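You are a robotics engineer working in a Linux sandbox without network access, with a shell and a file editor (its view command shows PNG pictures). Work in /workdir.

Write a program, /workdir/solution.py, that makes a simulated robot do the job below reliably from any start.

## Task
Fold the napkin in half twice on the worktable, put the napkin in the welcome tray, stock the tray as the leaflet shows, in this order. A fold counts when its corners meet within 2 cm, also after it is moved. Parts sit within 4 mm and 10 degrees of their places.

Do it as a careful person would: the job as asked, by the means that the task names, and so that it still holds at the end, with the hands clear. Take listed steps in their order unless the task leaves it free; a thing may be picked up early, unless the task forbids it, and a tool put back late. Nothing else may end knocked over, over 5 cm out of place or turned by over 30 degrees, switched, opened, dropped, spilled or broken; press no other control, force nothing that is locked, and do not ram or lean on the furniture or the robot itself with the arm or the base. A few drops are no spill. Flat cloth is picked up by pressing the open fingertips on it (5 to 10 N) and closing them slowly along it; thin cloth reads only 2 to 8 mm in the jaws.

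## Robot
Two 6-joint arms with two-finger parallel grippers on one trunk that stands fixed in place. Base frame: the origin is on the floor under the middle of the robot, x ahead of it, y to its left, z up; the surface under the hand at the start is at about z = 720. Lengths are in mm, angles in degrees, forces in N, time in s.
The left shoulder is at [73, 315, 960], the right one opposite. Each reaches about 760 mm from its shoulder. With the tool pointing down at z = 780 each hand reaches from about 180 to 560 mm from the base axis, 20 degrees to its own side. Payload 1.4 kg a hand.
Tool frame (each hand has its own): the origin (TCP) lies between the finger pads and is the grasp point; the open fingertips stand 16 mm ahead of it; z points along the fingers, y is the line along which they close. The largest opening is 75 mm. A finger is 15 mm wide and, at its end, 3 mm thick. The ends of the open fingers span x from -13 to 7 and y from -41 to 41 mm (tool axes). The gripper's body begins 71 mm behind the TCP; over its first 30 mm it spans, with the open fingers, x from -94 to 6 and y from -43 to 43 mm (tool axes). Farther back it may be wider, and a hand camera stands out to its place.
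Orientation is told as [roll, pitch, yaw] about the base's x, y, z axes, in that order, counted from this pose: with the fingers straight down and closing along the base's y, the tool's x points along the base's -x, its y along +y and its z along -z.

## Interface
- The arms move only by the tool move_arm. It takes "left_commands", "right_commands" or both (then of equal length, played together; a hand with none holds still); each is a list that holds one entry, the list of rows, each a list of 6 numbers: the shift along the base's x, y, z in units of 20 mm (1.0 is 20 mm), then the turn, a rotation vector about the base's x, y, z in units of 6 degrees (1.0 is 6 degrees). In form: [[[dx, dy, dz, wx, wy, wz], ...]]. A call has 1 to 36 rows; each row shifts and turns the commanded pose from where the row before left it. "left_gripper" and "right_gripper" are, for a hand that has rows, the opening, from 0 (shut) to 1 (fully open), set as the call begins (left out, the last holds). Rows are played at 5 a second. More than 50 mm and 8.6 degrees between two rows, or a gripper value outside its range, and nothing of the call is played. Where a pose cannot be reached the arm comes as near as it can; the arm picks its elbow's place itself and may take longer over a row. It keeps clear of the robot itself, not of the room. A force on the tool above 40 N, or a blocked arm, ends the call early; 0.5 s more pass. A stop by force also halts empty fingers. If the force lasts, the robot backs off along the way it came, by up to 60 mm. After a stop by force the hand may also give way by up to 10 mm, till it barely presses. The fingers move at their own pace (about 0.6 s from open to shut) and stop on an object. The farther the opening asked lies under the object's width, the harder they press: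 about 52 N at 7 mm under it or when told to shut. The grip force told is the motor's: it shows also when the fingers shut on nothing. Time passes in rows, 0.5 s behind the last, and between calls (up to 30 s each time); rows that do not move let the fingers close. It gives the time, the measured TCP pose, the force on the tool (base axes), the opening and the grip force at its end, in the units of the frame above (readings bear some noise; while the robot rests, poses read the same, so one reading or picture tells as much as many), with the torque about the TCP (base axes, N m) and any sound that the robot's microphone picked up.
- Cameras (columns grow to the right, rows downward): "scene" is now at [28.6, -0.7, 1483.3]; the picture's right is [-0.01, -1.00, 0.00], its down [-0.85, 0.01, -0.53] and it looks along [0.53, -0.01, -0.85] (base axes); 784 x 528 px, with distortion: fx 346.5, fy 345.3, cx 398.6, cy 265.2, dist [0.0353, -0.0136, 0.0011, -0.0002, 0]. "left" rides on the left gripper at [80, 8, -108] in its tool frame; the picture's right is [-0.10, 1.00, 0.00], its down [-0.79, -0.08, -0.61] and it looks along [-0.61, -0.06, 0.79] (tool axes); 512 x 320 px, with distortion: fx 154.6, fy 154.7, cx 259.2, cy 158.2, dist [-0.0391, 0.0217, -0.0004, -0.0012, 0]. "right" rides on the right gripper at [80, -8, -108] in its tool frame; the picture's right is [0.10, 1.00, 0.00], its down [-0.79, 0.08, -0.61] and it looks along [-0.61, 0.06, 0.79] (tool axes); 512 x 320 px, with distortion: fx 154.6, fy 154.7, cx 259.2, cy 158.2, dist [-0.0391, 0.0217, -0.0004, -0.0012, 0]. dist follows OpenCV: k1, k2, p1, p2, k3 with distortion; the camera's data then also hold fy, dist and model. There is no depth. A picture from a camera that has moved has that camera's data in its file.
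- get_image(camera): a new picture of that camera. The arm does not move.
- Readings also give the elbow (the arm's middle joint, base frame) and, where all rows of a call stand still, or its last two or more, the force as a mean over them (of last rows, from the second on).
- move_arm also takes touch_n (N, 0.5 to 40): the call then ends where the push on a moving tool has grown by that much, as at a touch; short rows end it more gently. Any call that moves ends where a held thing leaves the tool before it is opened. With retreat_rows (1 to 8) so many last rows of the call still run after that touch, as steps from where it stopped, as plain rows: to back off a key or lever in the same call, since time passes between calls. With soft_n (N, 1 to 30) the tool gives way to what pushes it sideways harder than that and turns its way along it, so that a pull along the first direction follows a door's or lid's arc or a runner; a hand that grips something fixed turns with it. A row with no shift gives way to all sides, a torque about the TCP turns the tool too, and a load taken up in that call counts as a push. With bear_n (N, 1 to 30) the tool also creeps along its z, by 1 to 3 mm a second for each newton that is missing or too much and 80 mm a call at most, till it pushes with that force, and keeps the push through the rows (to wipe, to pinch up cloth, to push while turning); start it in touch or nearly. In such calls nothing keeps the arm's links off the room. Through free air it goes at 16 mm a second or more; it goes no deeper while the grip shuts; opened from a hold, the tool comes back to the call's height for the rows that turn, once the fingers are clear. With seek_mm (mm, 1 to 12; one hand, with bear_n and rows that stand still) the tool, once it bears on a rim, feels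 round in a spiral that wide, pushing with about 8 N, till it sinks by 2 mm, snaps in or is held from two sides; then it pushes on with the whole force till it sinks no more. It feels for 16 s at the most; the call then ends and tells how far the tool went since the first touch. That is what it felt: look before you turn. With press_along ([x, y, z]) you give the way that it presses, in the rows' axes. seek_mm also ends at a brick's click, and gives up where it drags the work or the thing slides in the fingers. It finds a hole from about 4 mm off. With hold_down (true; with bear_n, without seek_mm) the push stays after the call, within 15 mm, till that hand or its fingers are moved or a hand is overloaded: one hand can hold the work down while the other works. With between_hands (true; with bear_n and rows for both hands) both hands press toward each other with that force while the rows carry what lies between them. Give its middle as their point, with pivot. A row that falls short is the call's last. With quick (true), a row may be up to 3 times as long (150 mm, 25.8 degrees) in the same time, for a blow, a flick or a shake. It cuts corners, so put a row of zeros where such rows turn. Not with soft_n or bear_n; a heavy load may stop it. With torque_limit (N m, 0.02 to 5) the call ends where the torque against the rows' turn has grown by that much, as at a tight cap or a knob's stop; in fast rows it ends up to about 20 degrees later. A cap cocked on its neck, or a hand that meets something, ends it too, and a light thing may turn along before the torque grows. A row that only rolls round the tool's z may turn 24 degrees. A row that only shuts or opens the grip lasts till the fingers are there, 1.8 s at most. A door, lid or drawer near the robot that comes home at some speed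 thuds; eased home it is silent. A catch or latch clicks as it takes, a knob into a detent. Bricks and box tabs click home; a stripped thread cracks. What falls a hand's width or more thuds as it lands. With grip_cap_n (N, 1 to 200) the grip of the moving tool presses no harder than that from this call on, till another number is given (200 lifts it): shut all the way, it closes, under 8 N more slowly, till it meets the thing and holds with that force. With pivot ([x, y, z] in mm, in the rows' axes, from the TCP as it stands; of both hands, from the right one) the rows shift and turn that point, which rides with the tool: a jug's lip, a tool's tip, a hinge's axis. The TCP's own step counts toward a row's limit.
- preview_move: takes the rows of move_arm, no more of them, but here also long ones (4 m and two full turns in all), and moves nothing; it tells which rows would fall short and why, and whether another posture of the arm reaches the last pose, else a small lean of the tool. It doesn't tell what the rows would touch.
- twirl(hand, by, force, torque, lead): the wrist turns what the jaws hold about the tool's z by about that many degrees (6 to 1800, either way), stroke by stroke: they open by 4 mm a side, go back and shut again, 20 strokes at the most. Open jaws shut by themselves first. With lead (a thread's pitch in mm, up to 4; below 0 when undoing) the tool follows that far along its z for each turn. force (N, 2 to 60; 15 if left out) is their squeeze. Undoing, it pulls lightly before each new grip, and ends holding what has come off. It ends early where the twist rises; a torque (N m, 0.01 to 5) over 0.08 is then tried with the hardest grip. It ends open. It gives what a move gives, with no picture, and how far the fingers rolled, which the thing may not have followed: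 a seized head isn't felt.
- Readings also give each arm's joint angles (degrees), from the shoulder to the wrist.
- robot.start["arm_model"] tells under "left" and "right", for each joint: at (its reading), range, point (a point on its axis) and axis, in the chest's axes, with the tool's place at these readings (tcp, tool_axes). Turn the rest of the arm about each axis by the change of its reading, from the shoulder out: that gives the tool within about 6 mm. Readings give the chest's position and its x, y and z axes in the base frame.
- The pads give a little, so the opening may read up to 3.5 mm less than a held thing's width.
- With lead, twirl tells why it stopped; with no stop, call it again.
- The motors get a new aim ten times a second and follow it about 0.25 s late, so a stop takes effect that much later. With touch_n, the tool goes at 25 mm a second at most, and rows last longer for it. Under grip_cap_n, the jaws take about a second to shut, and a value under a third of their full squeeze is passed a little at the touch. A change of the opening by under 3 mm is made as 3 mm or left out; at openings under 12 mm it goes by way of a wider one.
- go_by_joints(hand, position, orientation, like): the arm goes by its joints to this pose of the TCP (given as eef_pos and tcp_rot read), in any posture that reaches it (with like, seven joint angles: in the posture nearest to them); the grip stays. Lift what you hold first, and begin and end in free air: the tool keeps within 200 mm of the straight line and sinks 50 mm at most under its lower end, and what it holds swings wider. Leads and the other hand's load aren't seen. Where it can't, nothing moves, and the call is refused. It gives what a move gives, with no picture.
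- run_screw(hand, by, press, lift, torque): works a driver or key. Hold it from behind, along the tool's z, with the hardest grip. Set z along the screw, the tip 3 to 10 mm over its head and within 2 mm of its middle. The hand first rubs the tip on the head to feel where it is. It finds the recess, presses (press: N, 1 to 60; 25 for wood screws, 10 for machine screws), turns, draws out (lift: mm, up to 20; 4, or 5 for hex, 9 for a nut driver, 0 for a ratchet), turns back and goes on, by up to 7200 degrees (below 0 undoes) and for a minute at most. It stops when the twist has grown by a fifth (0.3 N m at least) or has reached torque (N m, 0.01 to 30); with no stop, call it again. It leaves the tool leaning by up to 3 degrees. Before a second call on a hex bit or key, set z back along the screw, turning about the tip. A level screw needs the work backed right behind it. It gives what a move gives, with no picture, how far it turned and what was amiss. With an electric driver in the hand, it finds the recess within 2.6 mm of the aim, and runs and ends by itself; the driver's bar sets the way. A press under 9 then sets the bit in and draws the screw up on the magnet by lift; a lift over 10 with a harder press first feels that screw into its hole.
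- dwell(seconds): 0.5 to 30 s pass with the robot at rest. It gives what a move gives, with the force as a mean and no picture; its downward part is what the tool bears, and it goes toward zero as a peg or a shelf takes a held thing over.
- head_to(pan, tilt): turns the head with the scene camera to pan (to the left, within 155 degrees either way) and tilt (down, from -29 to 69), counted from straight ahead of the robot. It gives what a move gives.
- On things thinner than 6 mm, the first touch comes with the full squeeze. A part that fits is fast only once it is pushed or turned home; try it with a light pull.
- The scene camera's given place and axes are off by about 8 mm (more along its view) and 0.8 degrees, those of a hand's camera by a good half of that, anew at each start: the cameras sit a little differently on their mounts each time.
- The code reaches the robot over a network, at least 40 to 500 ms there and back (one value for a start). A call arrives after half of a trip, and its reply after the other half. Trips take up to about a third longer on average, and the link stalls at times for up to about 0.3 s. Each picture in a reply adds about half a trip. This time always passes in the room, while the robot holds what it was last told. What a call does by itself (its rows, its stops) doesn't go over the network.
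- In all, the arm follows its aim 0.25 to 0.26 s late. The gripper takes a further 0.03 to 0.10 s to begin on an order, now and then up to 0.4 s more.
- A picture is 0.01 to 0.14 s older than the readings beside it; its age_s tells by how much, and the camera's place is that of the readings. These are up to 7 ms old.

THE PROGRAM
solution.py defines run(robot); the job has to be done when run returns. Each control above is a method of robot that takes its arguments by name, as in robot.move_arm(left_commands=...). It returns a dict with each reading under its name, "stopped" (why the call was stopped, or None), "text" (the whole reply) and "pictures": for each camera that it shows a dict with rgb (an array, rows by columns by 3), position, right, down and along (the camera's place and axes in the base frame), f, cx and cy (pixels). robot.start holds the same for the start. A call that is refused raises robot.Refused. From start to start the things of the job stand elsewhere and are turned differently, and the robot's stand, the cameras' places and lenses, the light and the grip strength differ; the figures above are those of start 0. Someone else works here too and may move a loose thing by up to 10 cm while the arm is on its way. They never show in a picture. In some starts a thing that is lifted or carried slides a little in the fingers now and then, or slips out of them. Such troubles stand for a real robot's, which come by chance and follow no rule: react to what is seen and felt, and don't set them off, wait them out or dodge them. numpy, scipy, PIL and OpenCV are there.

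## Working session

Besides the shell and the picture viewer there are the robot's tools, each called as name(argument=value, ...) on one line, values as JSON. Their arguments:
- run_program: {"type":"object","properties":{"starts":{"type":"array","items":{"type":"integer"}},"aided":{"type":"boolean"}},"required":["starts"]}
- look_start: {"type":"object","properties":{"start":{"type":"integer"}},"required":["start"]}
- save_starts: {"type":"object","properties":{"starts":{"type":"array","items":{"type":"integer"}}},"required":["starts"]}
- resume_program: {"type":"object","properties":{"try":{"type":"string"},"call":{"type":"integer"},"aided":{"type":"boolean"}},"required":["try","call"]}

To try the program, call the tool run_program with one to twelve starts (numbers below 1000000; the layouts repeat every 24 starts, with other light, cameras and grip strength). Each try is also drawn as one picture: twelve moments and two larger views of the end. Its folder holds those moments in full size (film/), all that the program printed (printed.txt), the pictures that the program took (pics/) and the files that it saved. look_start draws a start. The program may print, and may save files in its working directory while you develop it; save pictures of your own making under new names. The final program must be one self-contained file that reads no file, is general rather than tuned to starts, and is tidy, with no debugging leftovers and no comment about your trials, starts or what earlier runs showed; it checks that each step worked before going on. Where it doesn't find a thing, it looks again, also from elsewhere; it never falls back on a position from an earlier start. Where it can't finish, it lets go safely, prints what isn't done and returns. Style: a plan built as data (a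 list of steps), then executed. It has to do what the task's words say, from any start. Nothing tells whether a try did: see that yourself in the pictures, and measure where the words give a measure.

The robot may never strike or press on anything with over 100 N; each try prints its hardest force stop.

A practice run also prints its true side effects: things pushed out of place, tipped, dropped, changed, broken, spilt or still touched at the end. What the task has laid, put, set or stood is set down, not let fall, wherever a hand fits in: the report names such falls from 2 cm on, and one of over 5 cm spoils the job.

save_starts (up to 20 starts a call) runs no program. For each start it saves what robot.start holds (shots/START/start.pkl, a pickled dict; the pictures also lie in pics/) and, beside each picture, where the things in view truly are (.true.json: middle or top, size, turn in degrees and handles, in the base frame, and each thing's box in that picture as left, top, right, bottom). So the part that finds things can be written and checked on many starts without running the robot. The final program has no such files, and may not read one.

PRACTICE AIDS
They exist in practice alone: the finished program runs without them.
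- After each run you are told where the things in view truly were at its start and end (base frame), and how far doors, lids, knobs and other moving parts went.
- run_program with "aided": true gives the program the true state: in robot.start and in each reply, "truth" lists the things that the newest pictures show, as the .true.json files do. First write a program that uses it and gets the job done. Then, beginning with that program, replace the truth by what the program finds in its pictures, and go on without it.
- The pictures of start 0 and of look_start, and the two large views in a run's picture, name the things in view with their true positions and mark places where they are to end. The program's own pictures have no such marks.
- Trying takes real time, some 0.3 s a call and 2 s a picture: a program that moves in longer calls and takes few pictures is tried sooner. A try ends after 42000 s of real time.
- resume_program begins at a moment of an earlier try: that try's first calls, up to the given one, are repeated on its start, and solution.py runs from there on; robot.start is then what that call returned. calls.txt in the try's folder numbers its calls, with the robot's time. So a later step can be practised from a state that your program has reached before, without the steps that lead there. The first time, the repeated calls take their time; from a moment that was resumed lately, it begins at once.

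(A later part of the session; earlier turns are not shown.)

run_program(starts=[925,918,926,912,921,923,928,914,939,944,940,943], aided=true)

```text
start 925: the program ran to its end; ended at 1182 s after 451 calls; force stops 0; side effects: none; picture: runs/085_start925/film.png
truly, at the start (base frame, mm): napkin middle [454.0, -25.0, 744.0], its own corners [[460.0, -11.0, 721.0], [500.0, -105.0, 721.0], [404.0, -33.0, 721.0], [461.0, 56.0, 721.0]], 20% lying open; worktable top [660.0, -55.0, 720.0], turned -90.0 degrees; welcome tray top [493.0, -224.0, 726.0], turned 180.0 degrees; welcome tray middle [492.0, -287.0, 734.0], turned 180.0 degrees; schnapps flask middle [686.0, 344.0, 740.0], turned 92.0 degrees; cranberry jam jar middle [660.0, 233.0, 740.0], turned -89.0 degrees; apricot jam jar middle [358.0, 226.0, 753.0], turned -20.0 degrees; little honey jar middle [495.0, 243.0, 753.0], turned -88.0 degrees; pewter cup middle [485.0, 360.0, 751.0], turned 12.0 degrees; pewter cup middle [418.0, 320.0, 751.0], turned -88.0 degrees; souvenir cow bell middle [363.0, 360.0, 757.0], turned 123.0 degrees; wooden heart middle [320.0, 304.0, 759.0], turned -89.0 degrees; pantry board middle [459.0, 282.0, 724.0], turned -88.0 degrees
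truly, at the end (base frame, mm): napkin middle [484.0, 55.0, 725.0], its own corners [[331.0, -72.0, 722.0], [578.0, -72.0, 729.0], [550.0, 149.0, 731.0], [382.0, 178.0, 741.0]], 74% lying open; worktable top [660.0, -55.0, 720.0], turned -90.0 degrees; welcome tray top [493.0, -249.0, 726.0], turned 180.0 degrees; welcome tray middle [493.0, -312.0, 734.0], turned 180.0 degrees; schnapps flask middle [686.0, 344.0, 740.0], turned 92.0 degrees; cranberry jam jar middle [660.0, 233.0, 740.0], turned -89.0 degrees; apricot jam jar middle [358.0, 226.0, 753.0], turned -20.0 degrees; little honey jar middle [495.0, 243.0, 753.0], turned -88.0 degrees; pewter cup middle [418.0, 320.0, 751.0], turned -88.0 degrees; souvenir cow bell middle [363.0, 360.0, 757.0], turned 123.0 degrees; wooden heart middle [320.0, 304.0, 759.0], turned -89.0 degrees; pantry board middle [459.0, 282.0, 724.0], turned -88.0 degrees; welcome tray leaflet middle [783.0, -178.0, 853.0], turned -103.0 degrees

start 918: the program ran to its end; ended at 1123 s after 452 calls; force stops 0; side effects: none; picture: runs/085_start918/film.png
truly, at the start (base frame, mm): napkin middle [507.0, 40.0, 742.0], its own corners [[512.0, 38.0, 720.0], [553.0, -40.0, 725.0], [451.0, 6.0, 721.0], [514.0, 132.0, 721.0]], 20% lying open; worktable top [710.0, -5.0, 720.0], turned -90.0 degrees; welcome tray top [526.0, -356.0, 726.0], turned 30.0 degrees; welcome tray middle [494.0, -302.0, 734.0], turned 30.0 degrees; schnapps flask middle [604.0, 418.0, 790.0], turned 39.0 degrees; cranberry jam jar middle [688.0, 304.0, 740.0], turned 89.0 degrees; apricot jam jar middle [392.0, 195.0, 740.0], turned 7.0 degrees; little honey jar middle [530.0, 292.0, 753.0], turned -86.0 degrees; pewter cup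 middle [525.0, 372.0, 751.0], turned -86.0 degrees; pewter cup middle [357.0, 353.0, 751.0], turned 159.0 degrees; souvenir cow bell middle [441.0, 409.0, 757.0], turned -107.0 degrees; wooden heart middle [313.0, 444.0, 729.0], turned 37.0 degrees; pantry board middle [493.0, 330.0, 724.0], turned -86.0 degrees
truly, at the end (base frame, mm): napkin middle [498.0, 70.0, 723.0], its own corners [[364.0, 44.0, 722.0], [625.0, -53.0, 735.0], [605.0, 177.0, 721.0], [380.0, 223.0, 722.0]], 71% lying open; worktable top [710.0, -5.0, 720.0], turned -90.0 degrees; welcome tray middle [502.0, -322.0, 734.0], turned 31.0 degrees; schnapps flask middle [604.0, 418.0, 790.0], turned 39.0 degrees; cranberry jam jar middle [688.0, 304.0, 740.0], turned 89.0 degrees; apricot jam jar middle [413.0, 497.0, 744.0], turned 95.0 degrees; little honey jar middle [530.0, 292.0, 753.0], turned -86.0 degrees; pewter cup middle [525.0, 372.0, 751.0], turned -86.0 degrees; pewter cup middle [357.0, 353.0, 751.0], turned 159.0 degrees; souvenir cow bell middle [441.0, 409.0, 757.0], turned -107.0 degrees; pantry board middle [493.0, 330.0, 724.0], turned -86.0 degrees; welcome tray leaflet middle [852.0, -76.0, 853.0], turned -96.0 degrees

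start 926: the program ran to its end; ended at 1077 s after 396 calls; force stops 0; side effects: none; picture: runs/085_start926/film.png
truly, at the start (base frame, mm): napkin middle [407.0, 90.0, 742.0], its own corners [[412.0, 88.0, 720.0], [453.0, 10.0, 725.0], [351.0, 56.0, 721.0], [414.0, 182.0, 721.0]], 20% lying open; worktable top [610.0, 45.0, 720.0], turned -90.0 degrees; welcome tray top [616.0, -349.0, 726.0], turned 78.0 degrees; welcome tray middle [554.0, -336.0, 734.0], turned 78.0 degrees; schnapps flask middle [561.0, 532.0, 740.0], turned -4.0 degrees; cranberry jam jar middle [539.0, 293.0, 753.0], turned -7.0 degrees; apricot jam jar middle [273.0, 306.0, 753.0], turned 5.0 degrees; little honey jar middle [439.0, 336.0, 753.0], turned -92.0 degrees; pewter cup middle [518.0, 502.0, 736.0], turned 0.0 degrees; pewter cup middle [367.0, 419.0, 751.0], turned -92.0 degrees; souvenir cow bell middle [265.0, 375.0, 757.0], turned -2.0 degrees; wooden heart middle [297.0, 422.0, 759.0], turned -92.0 degrees; pantry board middle [405.0, 378.0, 724.0], turned -92.0 degrees
truly, at the end (base frame, mm): napkin middle [391.0, 22.0, 723.0], its own corners [[283.0, -121.0, 721.0], [267.0, 126.0, 734.0], [465.0, 169.0, 721.0], [514.0, -90.0, 721.0]], 76% lying open; worktable top [610.0, 45.0, 720.0], turned -90.0 degrees; welcome tray top [616.0, -349.0, 726.0], turned 78.0 degrees; welcome tray middle [554.0, -336.0, 734.0], turned 78.0 degrees; schnapps flask middle [561.0, 532.0, 740.0], turned -4.0 degrees; cranberry jam jar middle [539.0, 293.0, 753.0], turned -7.0 degrees; apricot jam jar middle [273.0, 306.0, 753.0], turned 5.0 degrees; little honey jar middle [439.0, 336.0, 753.0], turned -92.0 degrees; pewter cup middle [518.0, 502.0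, 736.0], turned 0.0 degrees; pewter cup middle [367.0, 419.0, 751.0], turned -92.0 degrees; souvenir cow bell middle [265.0, 375.0, 757.0], turned -2.0 degrees; wooden heart middle [297.0, 422.0, 759.0], turned -92.0 degrees; pantry board middle [405.0, 378.0, 724.0], turned -92.0 degrees

start 912: the program ran to its end; ended at 1080 s after 462 calls; force stops 0; side effects: none; picture: runs/085_start912/film.png
truly, at the start (base frame, mm): napkin middle [457.0, 40.0, 742.0], its own corners [[462.0, 38.0, 720.0], [503.0, -40.0, 725.0], [401.0, 6.0, 721.0], [464.0, 132.0, 721.0]], 20% lying open; worktable top [660.0, -5.0, 720.0], turned -90.0 degrees; welcome tray top [536.0, -276.0, 726.0], turned 166.0 degrees; welcome tray middle [521.0, -337.0, 734.0], turned 166.0 degrees; schnapps flask middle [333.0, 363.0, 790.0], turned -149.0 degrees; cranberry jam jar middle [661.0, 262.0, 740.0], turned -86.0 degrees; apricot jam jar middle [267.0, 301.0, 740.0], turned 87.0 degrees; little honey jar middle [602.0, 360.0, 753.0], turned -122.0 degrees; pewter cup middle [539.0, 404.0, 751.0], turned 52.0 degrees; pewter cup middle [424.0, 365.0, 751.0], turned -92.0 degrees; souvenir cow bell middle [422.0, 285.0, 757.0], turned -92.0 degrees; wooden heart middle [410.0, 481.0, 730.0], turned 179.0 degrees; pantry board middle [463.0, 324.0, 724.0], turned -92.0 degrees
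truly, at the end (base frame, mm): napkin middle [480.0, 30.0, 729.0], its own corners [[342.0, 85.0, 726.0], [576.0, 120.0, 739.0], [460.0, 86.0, 751.0], [342.0, -4.0, 726.0]], 43% lying open; worktable top [660.0, -5.0, 720.0], turned -90.0 degrees; welcome tray top [536.0, -276.0, 726.0], turned 166.0 degrees; welcome tray middle [521.0, -337.0, 734.0], turned 166.0 degrees; schnapps flask middle [333.0, 363.0, 790.0], turned -149.0 degrees; cranberry jam jar middle [661.0, 262.0, 740.0], turned -86.0 degrees; apricot jam jar middle [267.0, 301.0, 740.0], turned 87.0 degrees; little honey jar middle [602.0, 360.0, 753.0], turned -122.0 degrees; pewter cup middle [424.0, 365.0, 751.0], turned -92.0 degrees; souvenir cow bell middle [422.0, 285.0, 757.0], turned -92.0 degrees; pantry board middle [463.0, 324.0, 724.0], turned -92.0 degrees; welcome tray leaflet middle [821.0, -29.0, 853.0], turned -92.0 degrees

start 921: the program ran to its end; ended at 1177 s after 505 calls; force stops 0; side effects: none; picture: runs/085_start921/film.png
truly, at the start (base frame, mm): napkin middle [507.0, -110.0, 742.0], its own corners [[512.0, -112.0, 720.0], [553.0, -190.0, 725.0], [451.0, -144.0, 721.0], [514.0, -18.0, 721.0]], 20% lying open; worktable top [710.0, -155.0, 720.0], turned -90.0 degrees; welcome tray top [520.0, -568.0, 726.0], turned -16.0 degrees; welcome tray middle [537.0, -507.0, 734.0], turned -16.0 degrees; schnapps flask middle [644.0, 270.0, 790.0], turned 3.0 degrees; cranberry jam jar middle [699.0, 158.0, 740.0], turned 92.0 degrees; apricot jam jar middle [399.0, 180.0, 753.0], turned -168.0 degrees; little honey jar middle [541.0, 152.0, 753.0], turned -90.0 degrees; pewter cup middle [548.0, 261.0, 751.0], turned -29.0 degrees; pewter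 cup middle [380.0, 58.0, 736.0], turned 178.0 degrees; souvenir cow bell middle [466.0, 153.0, 757.0], turned -90.0 degrees; wooden heart middle [369.0, 243.0, 759.0], turned 150.0 degrees; pantry board middle [507.0, 193.0, 724.0], turned -90.0 degrees
truly, at the end (base frame, mm): napkin middle [442.0, -85.0, 722.0], its own corners [[572.0, -243.0, 721.0], [321.0, -215.0, 721.0], [316.0, 69.0, 729.0], [592.0, 47.0, 721.0]], 93% lying open; worktable top [710.0, -155.0, 720.0], turned -90.0 degrees; welcome tray top [501.0, -552.0, 726.0], turned -18.0 degrees; welcome tray middle [521.0, -492.0, 734.0], turned -18.0 degrees; schnapps flask middle [644.0, 270.0, 790.0], turned 3.0 degrees; cranberry jam jar middle [699.0, 158.0, 740.0], turned 92.0 degrees; apricot jam jar middle [399.0, 180.0, 753.0], turned -168.0 degrees; little honey jar middle [541.0, 152.0, 753.0], turned -90.0 degrees; pewter cup middle [548.0, 261.0, 751.0], turned -29.0 degrees; souvenir cow bell middle [466.0, 153.0, 757.0], turned -90.0 degrees; wooden heart middle [369.0, 243.0, 759.0], turned 150.0 degrees; pantry board middle [507.0, 193.0, 724.0], turned -90.0 degrees

start 923: the program ran to its end; ended at 1118 s after 484 calls; force stops 0; side effects: none; picture: runs/085_start923/film.png
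truly, at the start (base frame, mm): napkin middle [457.0, -60.0, 742.0], its own corners [[462.0, -62.0, 720.0], [503.0, -140.0, 725.0], [401.0, -94.0, 721.0], [464.0, 32.0, 721.0]], 20% lying open; worktable top [660.0, -105.0, 720.0], turned -90.0 degrees; welcome tray top [479.0, -417.0, 726.0], turned 9.0 degrees; welcome tray middle [470.0, -355.0, 734.0], turned 9.0 degrees; schnapps flask middle [687.0, 217.0, 740.0], turned 87.0 degrees; cranberry jam jar middle [570.0, 190.0, 753.0], turned -90.0 degrees; apricot jam jar middle [331.0, 94.0, 740.0], turned -5.0 degrees; little honey jar middle [262.0, 205.0, 739.0], turned 94.0 degrees; pewter cup middle [495.0, 270.0, 751.0], turned -90.0 degrees; pewter cup middle [420.0, 270.0, 751.0], turned -90.0 degrees; souvenir cow bell middle [420.0, 190.0, 757.0], turned -90.0 degrees; wooden heart middle [416.0, 369.0, 730.0], turned 180.0 degrees; pantry board middle [460.0, 230.0, 724.0], turned -90.0 degrees
truly, at the end (base frame, mm): napkin middle [436.0, -15.0, 722.0], its own corners [[366.0, -161.0, 724.0], [375.0, 135.0, 723.0], [367.0, 133.0, 729.0], [363.0, -159.0, 723.0]], 49% lying open; worktable top [660.0, -105.0, 720.0], turned -90.0 degrees; welcome tray middle [474.0, -384.0, 734.0], turned 9.0 degrees; schnapps flask middle [687.0, 217.0, 740.0], turned 87.0 degrees; cranberry jam jar middle [570.0, 190.0, 753.0], turned -90.0 degrees; little honey jar middle [262.0, 205.0, 739.0], turned 94.0 degrees; pewter cup middle [495.0, 270.0, 751.0], turned -90.0 degrees; pewter cup middle [420.0, 270.0, 751.0], turned -90.0 degrees; souvenir cow bell middle [420.0, 190.0, 757.0], turned -90.0 degrees; pantry board middle [460.0, 230.0, 724.0], turned -90.0 degrees; welcome tray leaflet middle [824.0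, -97.0, 853.0], turned -95.0 degrees

start 928: the program ran to its end; ended at 604 s after 248 calls; force stops 0; side effects: welcome napkin on the floor; picture: runs/085_start928/film.png
truly, at the start (base frame, mm): napkin middle [407.0, 40.0, 742.0], its own corners [[412.0, 38.0, 720.0], [453.0, -40.0, 725.0], [351.0, 6.0, 721.0], [414.0, 132.0, 721.0]], 20% lying open; worktable top [610.0, -5.0, 720.0], turned -90.0 degrees; welcome tray top [545.0, -390.0, 726.0], turned 104.0 degrees; welcome tray middle [483.0, -405.0, 734.0], turned 104.0 degrees; schnapps flask middle [539.0, 496.0, 740.0], turned 2.0 degrees; cranberry jam jar middle [551.0, 266.0, 753.0], turned 166.0 degrees; apricot jam jar middle [261.0, 265.0, 753.0], turned -21.0 degrees; little honey jar middle [445.0, 290.0, 753.0], turned -90.0 degrees; pewter cup middle [278.0, 411.0, 751.0], turned 143.0 degrees; pewter cup middle [370.0, 370.0, 751.0], turned -90.0 degrees; souvenir cow bell middle [370.0, 290.0, 757.0], turned -90.0 degrees; wooden heart middle [267.0, 329.0, 759.0], turned -140.0 degrees; pantry board middle [410.0, 330.0, 724.0], turned -90.0 degrees; welcome tray leaflet middle [719.0, 55.0, 853.0], turned -87.0 degrees
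truly, at the end (base frame, mm): napkin middle [217.0, -81.0, 41.0], its own corners [[318.0, -57.0, 4.0], [185.0, -123.0, 80.0], [194.0, -239.0, 8.0], [249.0, -52.0, 1.0]], 21% lying open; worktable top [610.0, -5.0, 720.0], turned -90.0 degrees; welcome tray top [545.0, -390.0, 726.0], turned 104.0 degrees; welcome tray middle [483.0, -405.0, 734.0], turned 104.0 degrees; schnapps flask middle [539.0, 496.0, 740.0], turned 2.0 degrees; cranberry jam jar middle [551.0, 266.0, 753.0], turned 166.0 degrees; apricot jam jar middle [261.0, 265.0, 753.0], turned -21.0 degrees; little honey jar middle [445.0, 290.0, 753.0], turned -90.0 degrees; pewter cup middle [278.0, 411.0, 751.0], turned 143.0 degrees; pewter cup middle [370.0, 370.0, 751.0], turned -90.0 degrees; souvenir cow bell middle [370.0, 290.0, 757.0], turned -90.0 degrees; wooden heart middle [267.0, 329.0, 759.0], turned -140.0 degrees
EXC te(grips=list(s.grips),layers=s.layers,open_corner=s.open_corner,seen=True)
  File "/workdir/dev/sol.py", line 2406, in see_cloth
    return first([self.cloth], 'the napkin is not seen')
  File "/workdir/dev/sol.py", line 37, in first
    raise Trouble(complaint)
sol.Trouble: the napkin is not seen

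start 914: the program ran to its end; ended at 1085 s after 414 calls; force stops 0; side effects: none; picture: runs/085_start914/film.png
truly, at the start (base frame, mm): napkin middle [507.0, 90.0, 742.0], its own corners [[512.0, 88.0, 720.0], [553.0, 10.0, 725.0], [451.0, 56.0, 721.0], [514.0, 182.0, 721.0]], 20% lying open; worktable top [710.0, 45.0, 720.0], turned -90.0 degrees; welcome tray top [589.0, -256.0, 726.0], turned 158.0 degrees; welcome tray middle [565.0, -314.0, 734.0], turned 158.0 degrees; schnapps flask middle [622.0, 447.0, 790.0], turned -78.0 degrees; cranberry jam jar middle [638.0, 369.0, 753.0], turned -78.0 degrees; apricot jam jar middle [387.0, 305.0, 753.0], turned -1.0 degrees; little honey jar middle [565.0, 354.0, 753.0], turned -78.0 degrees; pewter cup middle [501.0, 464.0, 751.0], turned 85.0 degrees; pewter cup middle [429.0, 436.0, 751.0], turned -13.0 degrees; souvenir cow bell middle [446.0, 292.0, 757.0], turned 97.0 degrees; wooden heart middle [394.0, 359.0, 759.0], turned -172.0 degrees; pantry board middle [522.0, 386.0, 724.0], turned -78.0 degrees
truly, at the end (base frame, mm): napkin middle [497.0, 100.0, 723.0], its own corners [[356.0, 175.0, 721.0], [350.0, -34.0, 721.0], [637.0, -30.0, 721.0], [633.0, 182.0, 738.0]], 79% lying open; worktable top [710.0, 45.0, 720.0], turned -90.0 degrees; welcome tray top [589.0, -256.0, 726.0], turned 158.0 degrees; welcome tray middle [565.0, -314.0, 734.0], turned 158.0 degrees; schnapps flask middle [622.0, 447.0, 790.0], turned -78.0 degrees; cranberry jam jar middle [638.0, 369.0, 753.0], turned -78.0 degrees; apricot jam jar middle [387.0, 305.0, 753.0], turned -1.0 degrees; little honey jar middle [565.0, 354.0, 753.0], turned -78.0 degrees; pewter cup middle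 [501.0, 464.0, 751.0], turned 85.0 degrees; pewter cup middle [429.0, 436.0, 751.0], turned -13.0 degrees; souvenir cow bell middle [446.0, 292.0, 757.0], turned 97.0 degrees; wooden heart middle [394.0, 359.0, 759.0], turned -172.0 degrees; pantry board middle [522.0, 386.0, 724.0], turned -78.0 degrees; welcome tray leaflet middle [830.0, 137.0, 853.0], turned -84.0 degrees

start 939: the program ran to its end; ended at 1340 s after 513 calls; force stops 0; side effects: none; picture: runs/085_start939/film.png
truly, at the start (base frame, mm): napkin middle [457.0, 40.0, 742.0], its own corners [[462.0, 38.0, 720.0], [503.0, -40.0, 725.0], [401.0, 6.0, 721.0], [464.0, 132.0, 721.0]], 20% lying open; worktable top [660.0, -5.0, 720.0], turned -90.0 degrees; welcome tray top [536.0, -342.0, 726.0], turned 124.0 degrees; welcome tray middle [484.0, -378.0, 734.0], turned 124.0 degrees; schnapps flask middle [494.0, 492.0, 740.0], turned -1.0 degrees; cranberry jam jar middle [652.0, 255.0, 740.0], turned 93.0 degrees; apricot jam jar middle [351.0, 200.0, 740.0], turned 1.0 degrees; little honey jar middle [495.0, 290.0, 753.0], turned -90.0 degrees; pewter cup middle [495.0, 370.0, 751.0], turned -90.0 degrees; pewter cup middle [367.0, 412.0, 751.0], turned 123.0 degrees; souvenir cow bell middle [420.0, 290.0, 757.0], turned -90.0 degrees; wooden heart middle [280.0, 363.0, 730.0], turned 129.0 degrees; pantry board middle [460.0, 330.0, 724.0], turned -90.0 degrees
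truly, at the end (base frame, mm): napkin middle [549.0, -332.0, 742.0], its own corners [[554.0, -330.0, 728.0], [608.0, -401.0, 732.0], [497.0, -366.0, 727.0], [529.0, -278.0, 730.0]], 19% lying open; worktable top [660.0, -5.0, 720.0], turned -90.0 degrees; welcome tray top [536.0, -343.0, 726.0], turned 124.0 degrees; welcome tray middle [484.0, -378.0, 734.0], turned 124.0 degrees; schnapps flask middle [412.0, -529.0, 787.0], turned 154.0 degrees; cranberry jam jar middle [380.0, -483.0, 750.0], turned -125.0 degrees; apricot jam jar middle [349.0, -439.0, 750.0], turned 118.0 degrees; little honey jar middle [317.0, -394.0, 750.0], turned 128.0 degrees; pewter cup middle [375.0, -355.0, 748.0], turned 111.0 degrees; pewter cup middle [467.0, -491.0, 748.0], turned -12.0 degrees; souvenir cow bell middle [435.0, -446.0, 754.0], turned -57.0 degrees; wooden heart middle [280.0, 363.0, 730.0], turned 129.0 degrees

start 944: the program ran to its end; ended at 1283 s after 520 calls; force stops 0; side effects: none; picture: runs/085_start944/film.png
truly, at the start (base frame, mm): napkin middle [457.0, -110.0, 742.0], its own corners [[462.0, -112.0, 720.0], [503.0, -190.0, 725.0], [401.0, -144.0, 721.0], [464.0, -18.0, 721.0]], 20% lying open; worktable top [660.0, -155.0, 720.0], turned -90.0 degrees; welcome tray top [424.0, -521.0, 726.0], turned -109.0 degrees; welcome tray middle [484.0, -542.0, 734.0], turned -109.0 degrees; schnapps flask middle [545.0, 251.0, 790.0], turned -126.0 degrees; cranberry jam jar middle [601.0, 118.0, 753.0], turned 89.0 degrees; apricot jam jar middle [313.0, 124.0, 753.0], turned -146.0 degrees; little honey jar middle [595.0, 184.0, 753.0], turned -83.0 degrees; pewter cup middle [263.0, 209.0, 736.0], turned -89.0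 degrees; pewter cup middle [462.0, 259.0, 751.0], turned -26.0 degrees; souvenir cow bell middle [420.0, 140.0, 757.0], turned -90.0 degrees; wooden heart middle [370.0, 313.0, 730.0], turned 179.0 degrees; pantry board middle [460.0, 180.0, 724.0], turned -90.0 degrees
truly, at the end (base frame, mm): napkin middle [406.0, -485.0, 745.0], its own corners [[450.0, -459.0, 727.0], [500.0, -521.0, 735.0], [340.0, -513.0, 727.0], [388.0, -432.0, 728.0]], 22% lying open; worktable top [660.0, -155.0, 720.0], turned -90.0 degrees; welcome tray top [418.0, -498.0, 726.0], turned -109.0 degrees; welcome tray middle [477.0, -518.0, 734.0], turned -109.0 degrees; schnapps flask middle [641.0, -488.0, 787.0], turned 149.0 degrees; cranberry jam jar middle [626.0, -541.0, 755.0], turned 42.0 degrees; apricot jam jar middle [606.0, -589.0, 750.0], turned 94.0 degrees; little honey jar middle [587.0, -644.0, 750.0], turned 65.0 degrees; pewter cup middle [524.0, -621.0, 748.0], turned -39.0 degrees; pewter cup middle [577.0, -465.0, 748.0], turned -120.0 degrees; souvenir cow bell middle [560.0, -517.0, 754.0], turned -108.0 degrees; wooden heart middle [542.0, -569.0, 756.0], turned 83.0 degrees

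start 940: the program ran to its end; ended at 1253 s after 494 calls; force stops 0; side effects: none; picture: runs/085_start940/film.png
truly, at the start (base frame, mm): napkin middle [507.0, -60.0, 742.0], its own corners [[512.0, -62.0, 720.0], [553.0, -140.0, 725.0], [451.0, -94.0, 721.0], [514.0, 32.0, 721.0]], 20% lying open; worktable top [710.0, -105.0, 720.0], turned -90.0 degrees; welcome tray top [546.0, -400.0, 726.0], turned 156.0 degrees; welcome tray middle [520.0, -457.0, 734.0], turned 156.0 degrees; schnapps flask middle [651.0, 252.0, 790.0], turned -50.0 degrees; cranberry jam jar middle [388.0, 215.0, 753.0], turned 89.0 degrees; apricot jam jar middle [316.0, 316.0, 740.0], turned -93.0 degrees; little honey jar middle [545.0, 190.0, 753.0], turned -90.0 degrees; pewter cup middle [560.0, 358.0, 736.0], turned -4.0 degrees; pewter cup middle [647.0, 361.0, 736.0], turned 178.0 degrees; souvenir cow bell middle [470.0, 190.0, 757.0], turned -90.0 degrees; wooden heart middle [434.0, 311.0, 759.0], turned -64.0 degrees; pantry board middle [510.0, 230.0, 724.0], turned -90.0 degrees
truly, at the end (base frame, mm): napkin middle [550.0, -376.0, 741.0], its own corners [[587.0, -364.0, 727.0], [617.0, -446.0, 730.0], [522.0, -397.0, 727.0], [535.0, -320.0, 727.0]], 21% lying open; worktable top [710.0, -105.0, 720.0], turned -90.0 degrees; welcome tray top [546.0, -400.0, 726.0], turned 156.0 degrees; welcome tray middle [520.0, -458.0, 734.0], turned 156.0 degrees; schnapps flask middle [534.0, -625.0, 787.0], turned -1.0 degrees; cranberry jam jar middle [487.0, -603.0, 750.0], turned 3.0 degrees; apricot jam jar middle [435.0, -581.0, 750.0], turned 60.0 degrees; little honey jar middle [387.0, -556.0, 750.0], turned -144.0 degrees; pewter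 cup middle [564.0, -562.0, 748.0], turned -148.0 degrees; pewter cup middle [412.0, -496.0, 748.0], turned -26.0 degrees; souvenir cow bell middle [511.0, -541.0, 754.0], turned -25.0 degrees; wooden heart middle [460.0, -518.0, 756.0], turned -24.0 degrees

start 943: the program ran to its end; ended at 789 s after 260 calls; force stops 0; side effects: none; picture: runs/085_start943/film.png
truly, at the start (base frame, mm): napkin middle [507.0, -110.0, 742.0], its own corners [[512.0, -112.0, 720.0], [553.0, -190.0, 725.0], [451.0, -144.0, 721.0], [514.0, -18.0, 721.0]], 20% lying open; worktable top [710.0, -155.0, 720.0], turned -90.0 degrees; welcome tray top [506.0, -583.0, 726.0], turned -81.0 degrees; welcome tray middle [568.0, -573.0, 734.0], turned -81.0 degrees; schnapps flask middle [639.0, 242.0, 790.0], turned -35.0 degrees; cranberry jam jar middle [654.0, 165.0, 753.0], turned 92.0 degrees; apricot jam jar middle [378.0, 53.0, 740.0], turned 176.0 degrees; little honey jar middle [547.0, 137.0, 753.0], turned -92.0 degrees; pewter cup middle [408.0, 206.0, 751.0], turned 5.0 degrees; pewter cup middle [549.0, 315.0, 736.0], turned 173.0 degrees; souvenir cow bell middle [472.0, 140.0, 757.0], turned -92.0 degrees; wooden heart middle [413.0, 261.0, 759.0], turned 108.0 degrees; pantry board middle [513.0, 178.0, 724.0], turned -92.0 degrees
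truly, at the end (base frame, mm): napkin middle [469.0, -570.0, 746.0], its own corners [[476.0, -565.0, 727.0], [531.0, -624.0, 730.0], [420.0, -619.0, 727.0], [476.0, -524.0, 729.0]], 19% lying open; worktable top [710.0, -155.0, 720.0], turned -90.0 degrees; welcome tray middle [556.0, -562.0, 734.0], turned -82.0 degrees; schnapps flask middle [688.0, -459.0, 787.0], turned -109.0 degrees; cranberry jam jar middle [652.0, 362.0, 744.0], turned 109.0 degrees; apricot jam jar middle [412.0, 15.0, 744.0], turned 102.0 degrees; little honey jar middle [363.0, 362.0, 744.0], turned -143.0 degrees; pewter cup middle [504.0, 364.0, 742.0], turned 54.0 degrees; pewter cup middle [549.0, 315.0, 736.0], turned 173.0 degrees; souvenir cow bell middle [440.0, 361.0, 748.0], turned 10.0 degrees; wooden heart middle [418.0, 328.0, 734.0], turned 101.0 degrees; pantry board middle [513.0, 178.0, 724.0], turned -92.0 degrees
truly, parts that move: folding table key drawer slides from 0 (shut) to 456 (open) mm: 0 at the start, 0 to 0 on the way, 0 at the end
```

```bash
cd /workdir/dev; ./nl.sh 085_start{925,918,926,912,921,923,928,914} | cut -c1-900
```

```text
== 085_start925
27:.21 50:.58 69:.81 90:.88(270,256,283,292|12,3,1,6) 107:.88(272,270,274,276|2,0,2,5) 127:.91(280,265,274,299|12,4,4,6) 146:.89(269,274,267,290|1,8,3,3) 165:.87 186:.86 205:.91(271,268,284,293|9,3,6,3) SPREAD=T
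    236:.50 FOLD_ONCE=T(149,288,142,296|9,1,2,12) g7,13
    250:.50 SWIVEL=F(144,287,145,301|8,1,1,3) g7,15
    256:STOPstopped stopped in row 1 (left hand): the arm was  T:a hand fell short of its way T:the left hand cannot reach 295:.44 313:.51 337:.63 358:.62 378:.86 T:the napkin is not in the fingers 393:.82 413:.90(266,281,273,286|6,5,1,14) 433:.77
== 085_start918
29:.20 pick:apricot 45:.22 67:.70 86:.80 107:.97(277,279,297,297|6,1,2,18) 124:.89(279,265,263,298|3,4,2,6) 144:.93(274,270,293,293|11,0,2,14) SPREAD=T
    197:.51 FOLD_ONCE=T(147,293,149,297|5,2,6,9) g13,24
    210:.50 SWIVEL=T(143,295,142,301|4,5,3,4) g14,24
    264:.26 FOLD_AGAIN=T(156,141,154,149|5,5,2,4) g24
    278:.26 PAT=T(156,142,154,149|6,5,2,4) g24
    [278 636s 1292r] NAPKIN DONE gaps [24, 4, 15, 12, 15, 14] xy 24 z [4, 7, 1, 1]
 298:.41 317:.39 337:.38 357:.39 377:.81 395:.77 415:.77 434:.70
== 085_start926
16:.20 37:.65 57:.93(276,267,288,293|16,5,4,8) 75:.81 96:.91(252,278,293,295|10,1,16,8) 117:.90(287,239,287,299|8,1,6,11) 134:.82 155:.83 172:.75 192:.85 209:.83 228:.78 247:.73 267:.80 285:.74 305:.80 324:.75 345:.77 363:.73 382:.79
== 085_start912
16:.20 38:.50 59:.87 76:.89(280,246,277,296|12,1,3,1) 96:.96(291,278,283,294|5,1,0,4) SPREAD=T
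    133:.50 FOLD_ONCE=T(149,291,145,291|6,2,3,3) g2,6
    146:.50 SWIVEL=T(147,295,145,285|3,5,4,1) g2,7
    184:.28 FOLD_AGAIN=F(150,144,164,162|8,3,1,22) g37
    203:.54 224:.37 243:.65 263:.89(271,265,272,291|9,4,2,5) T:the napkin is not in the fingers 277:.90(270,280,275,281|3,3,7,2) SPREAD=F
    296:.83 314:.96(281,283,292,290|7,1,7,9) SPREAD=T
    347:.50 FOLD_ONCE=T(146,290,146,295|6,1,2,5) g4,13
    361:.50 SWIVEL=T(143,295,146,292|1,6,5,6) g6,14
    394:.27 FOLD_AGAIN=T(149,144,161,155|7,3,1,17) g26
    405:.27 PAT=T(148,144,162,155|8,3,2,16) g26
    [405 936s 2188r] NAPKIN DONE gaps [16, 19, 14, 7, 26, 12] xy 26 z [4, 12, 7, 4]
 425:.22 445:.22
== 085_start921
28:.20 pick:cup 66:.58 84:.75 104:.79 121:.76 141:.79 160:.90(278,261,280,300|17,27,5,4) 180:.94(272,276,288,297|7,1,6,13) SPREAD=T
    210:.51 FOLD_ONCE=T(152,291,149,293|5,1,1,12) g12,16
    224:.51 SWIVEL=T(146,295,146,297|2,3,4,9) g13,16
    268:.26 FOLD_AGAIN=T(150,146,151,151|7,2,3,4) g23
    280:.26 PAT=T(151,147,151,151|8,2,3,6) g19
    298:.27 PUT_IN_TRAY=T(152,145,152,158|4,6,3,10) g27
    [298 671s 1429r] NAPKIN DONE gaps [8, 27, 6, 25, 11, 22] xy 26 z [8, 12, 14, 20]
 315:.45 324:STOP! stopped in row 1 (left hand): the held thing lef 324:STOPstopped stopped in row 1 (left hand): the held thi 337:.63 360:.85 378:.83 398:.84 420:.90(275,250,285,299|11,7,4,16) 438:.92(275,278,276,289|9,2,5,1) SPREAD=T
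    476:.49 FOLD_ONCE=T(142,289,143,296|6,2,5,12) g4,19
    488:.47 SWIVEL=F(132,292,141,299|1,6,2,12) g4,18
   
== 085_start923
27:.20 pick:apricot 65:.69 82:.77 104:.93(292,289,276,271|6,7,6,7) 124:.90(264,282,277,282|6,7,5,2) 144:.97(293,285,281,291|6,8,2,6) SPREAD=T
    184:.50 FOLD_ONCE=T(145,294,143,295|6,6,0,5) g4,4
    197:.49 SWIVEL=T(142,292,141,298|2,5,2,4) g4,4
    242:.26 FOLD_AGAIN=T(155,143,151,150|6,1,2,3) g13
    254:.26 PAT=T(156,143,151,149|7,1,3,2) g13
    271:.27 PUT_IN_TRAY=F(167,139,151,153|11,10,5,2) g17
    279:STOP! stopped in row 5 (right hand): the held thing le 279:STOPstopped stopped in row 5 (right hand): the held th T:stopped in row 5 (right hand): the held thin 284:.27 301:.25 321:.36 341:.43 365:.62 385:.87 404:.85 421:.90(263,282,273,288|12,9,5,2) 440:.97(289,279,286,295|4,3,6,5) SPREAD=T
   
== 085_start928
16:.20 38:.59 57:.86 76:.96(287,283,280,290|5,10,2,2) SPREAD=T
    113:.51 FOLD_ONCE=T(148,292,148,291|9,6,1,4) g3,28
    128:.50 SWIVEL=F(143,302,142,293|2,6,4,3) g2,28
    T:the left hand cannot reach 157:.49 179:.41 197:.45 215:.41 232:.46 243:STOP! stopped in row 9 (left hand): the held thing lef 243:STOPstopped stopped in row 9 (left hand): the held thi T:stopped in row 9 (left hand): the held thing T:the napkin is not seen [248 603s 1291r] Traceback (most recent call last):
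 Traceback (most recent call last):
 w.carry_out(plan); log('NAPKIN DONE',nap_state()); w.handlings=0; plan=plan[-5-startno()%2:]

== 085_start914
16:.21 39:.75 58:.92(287,276,266,294|7,12,1,5) 78:.94(289,272,277,297|10,2,4,9) SPREAD=T
    136:.51 FOLD_ONCE=T(153,290,148,292|8,5,1,7) g13,18
    150:.49 SWIVEL=T(141,290,146,297|7,7,2,4) g14,19
    194:.27 FOLD_AGAIN=T(157,142,159,159|9,6,3,18) g46
    206:.27 PAT=T(157,143,158,157|9,6,5,15) g46
    [206 469s 996r] NAPKIN DONE gaps [46, 14, 27, 9, 21, 37] xy 46 z [1, 1, 3, 1]
 227:.29 248:.30 268:.38 285:.82 T:the napkin is not in the fingers 300:.82 321:.87 339:.82 358:.84 379:.79 397:.75
```

```bash
cd /workdir; ls dev | tr '\n' ' '
```

```text
(no output)
```

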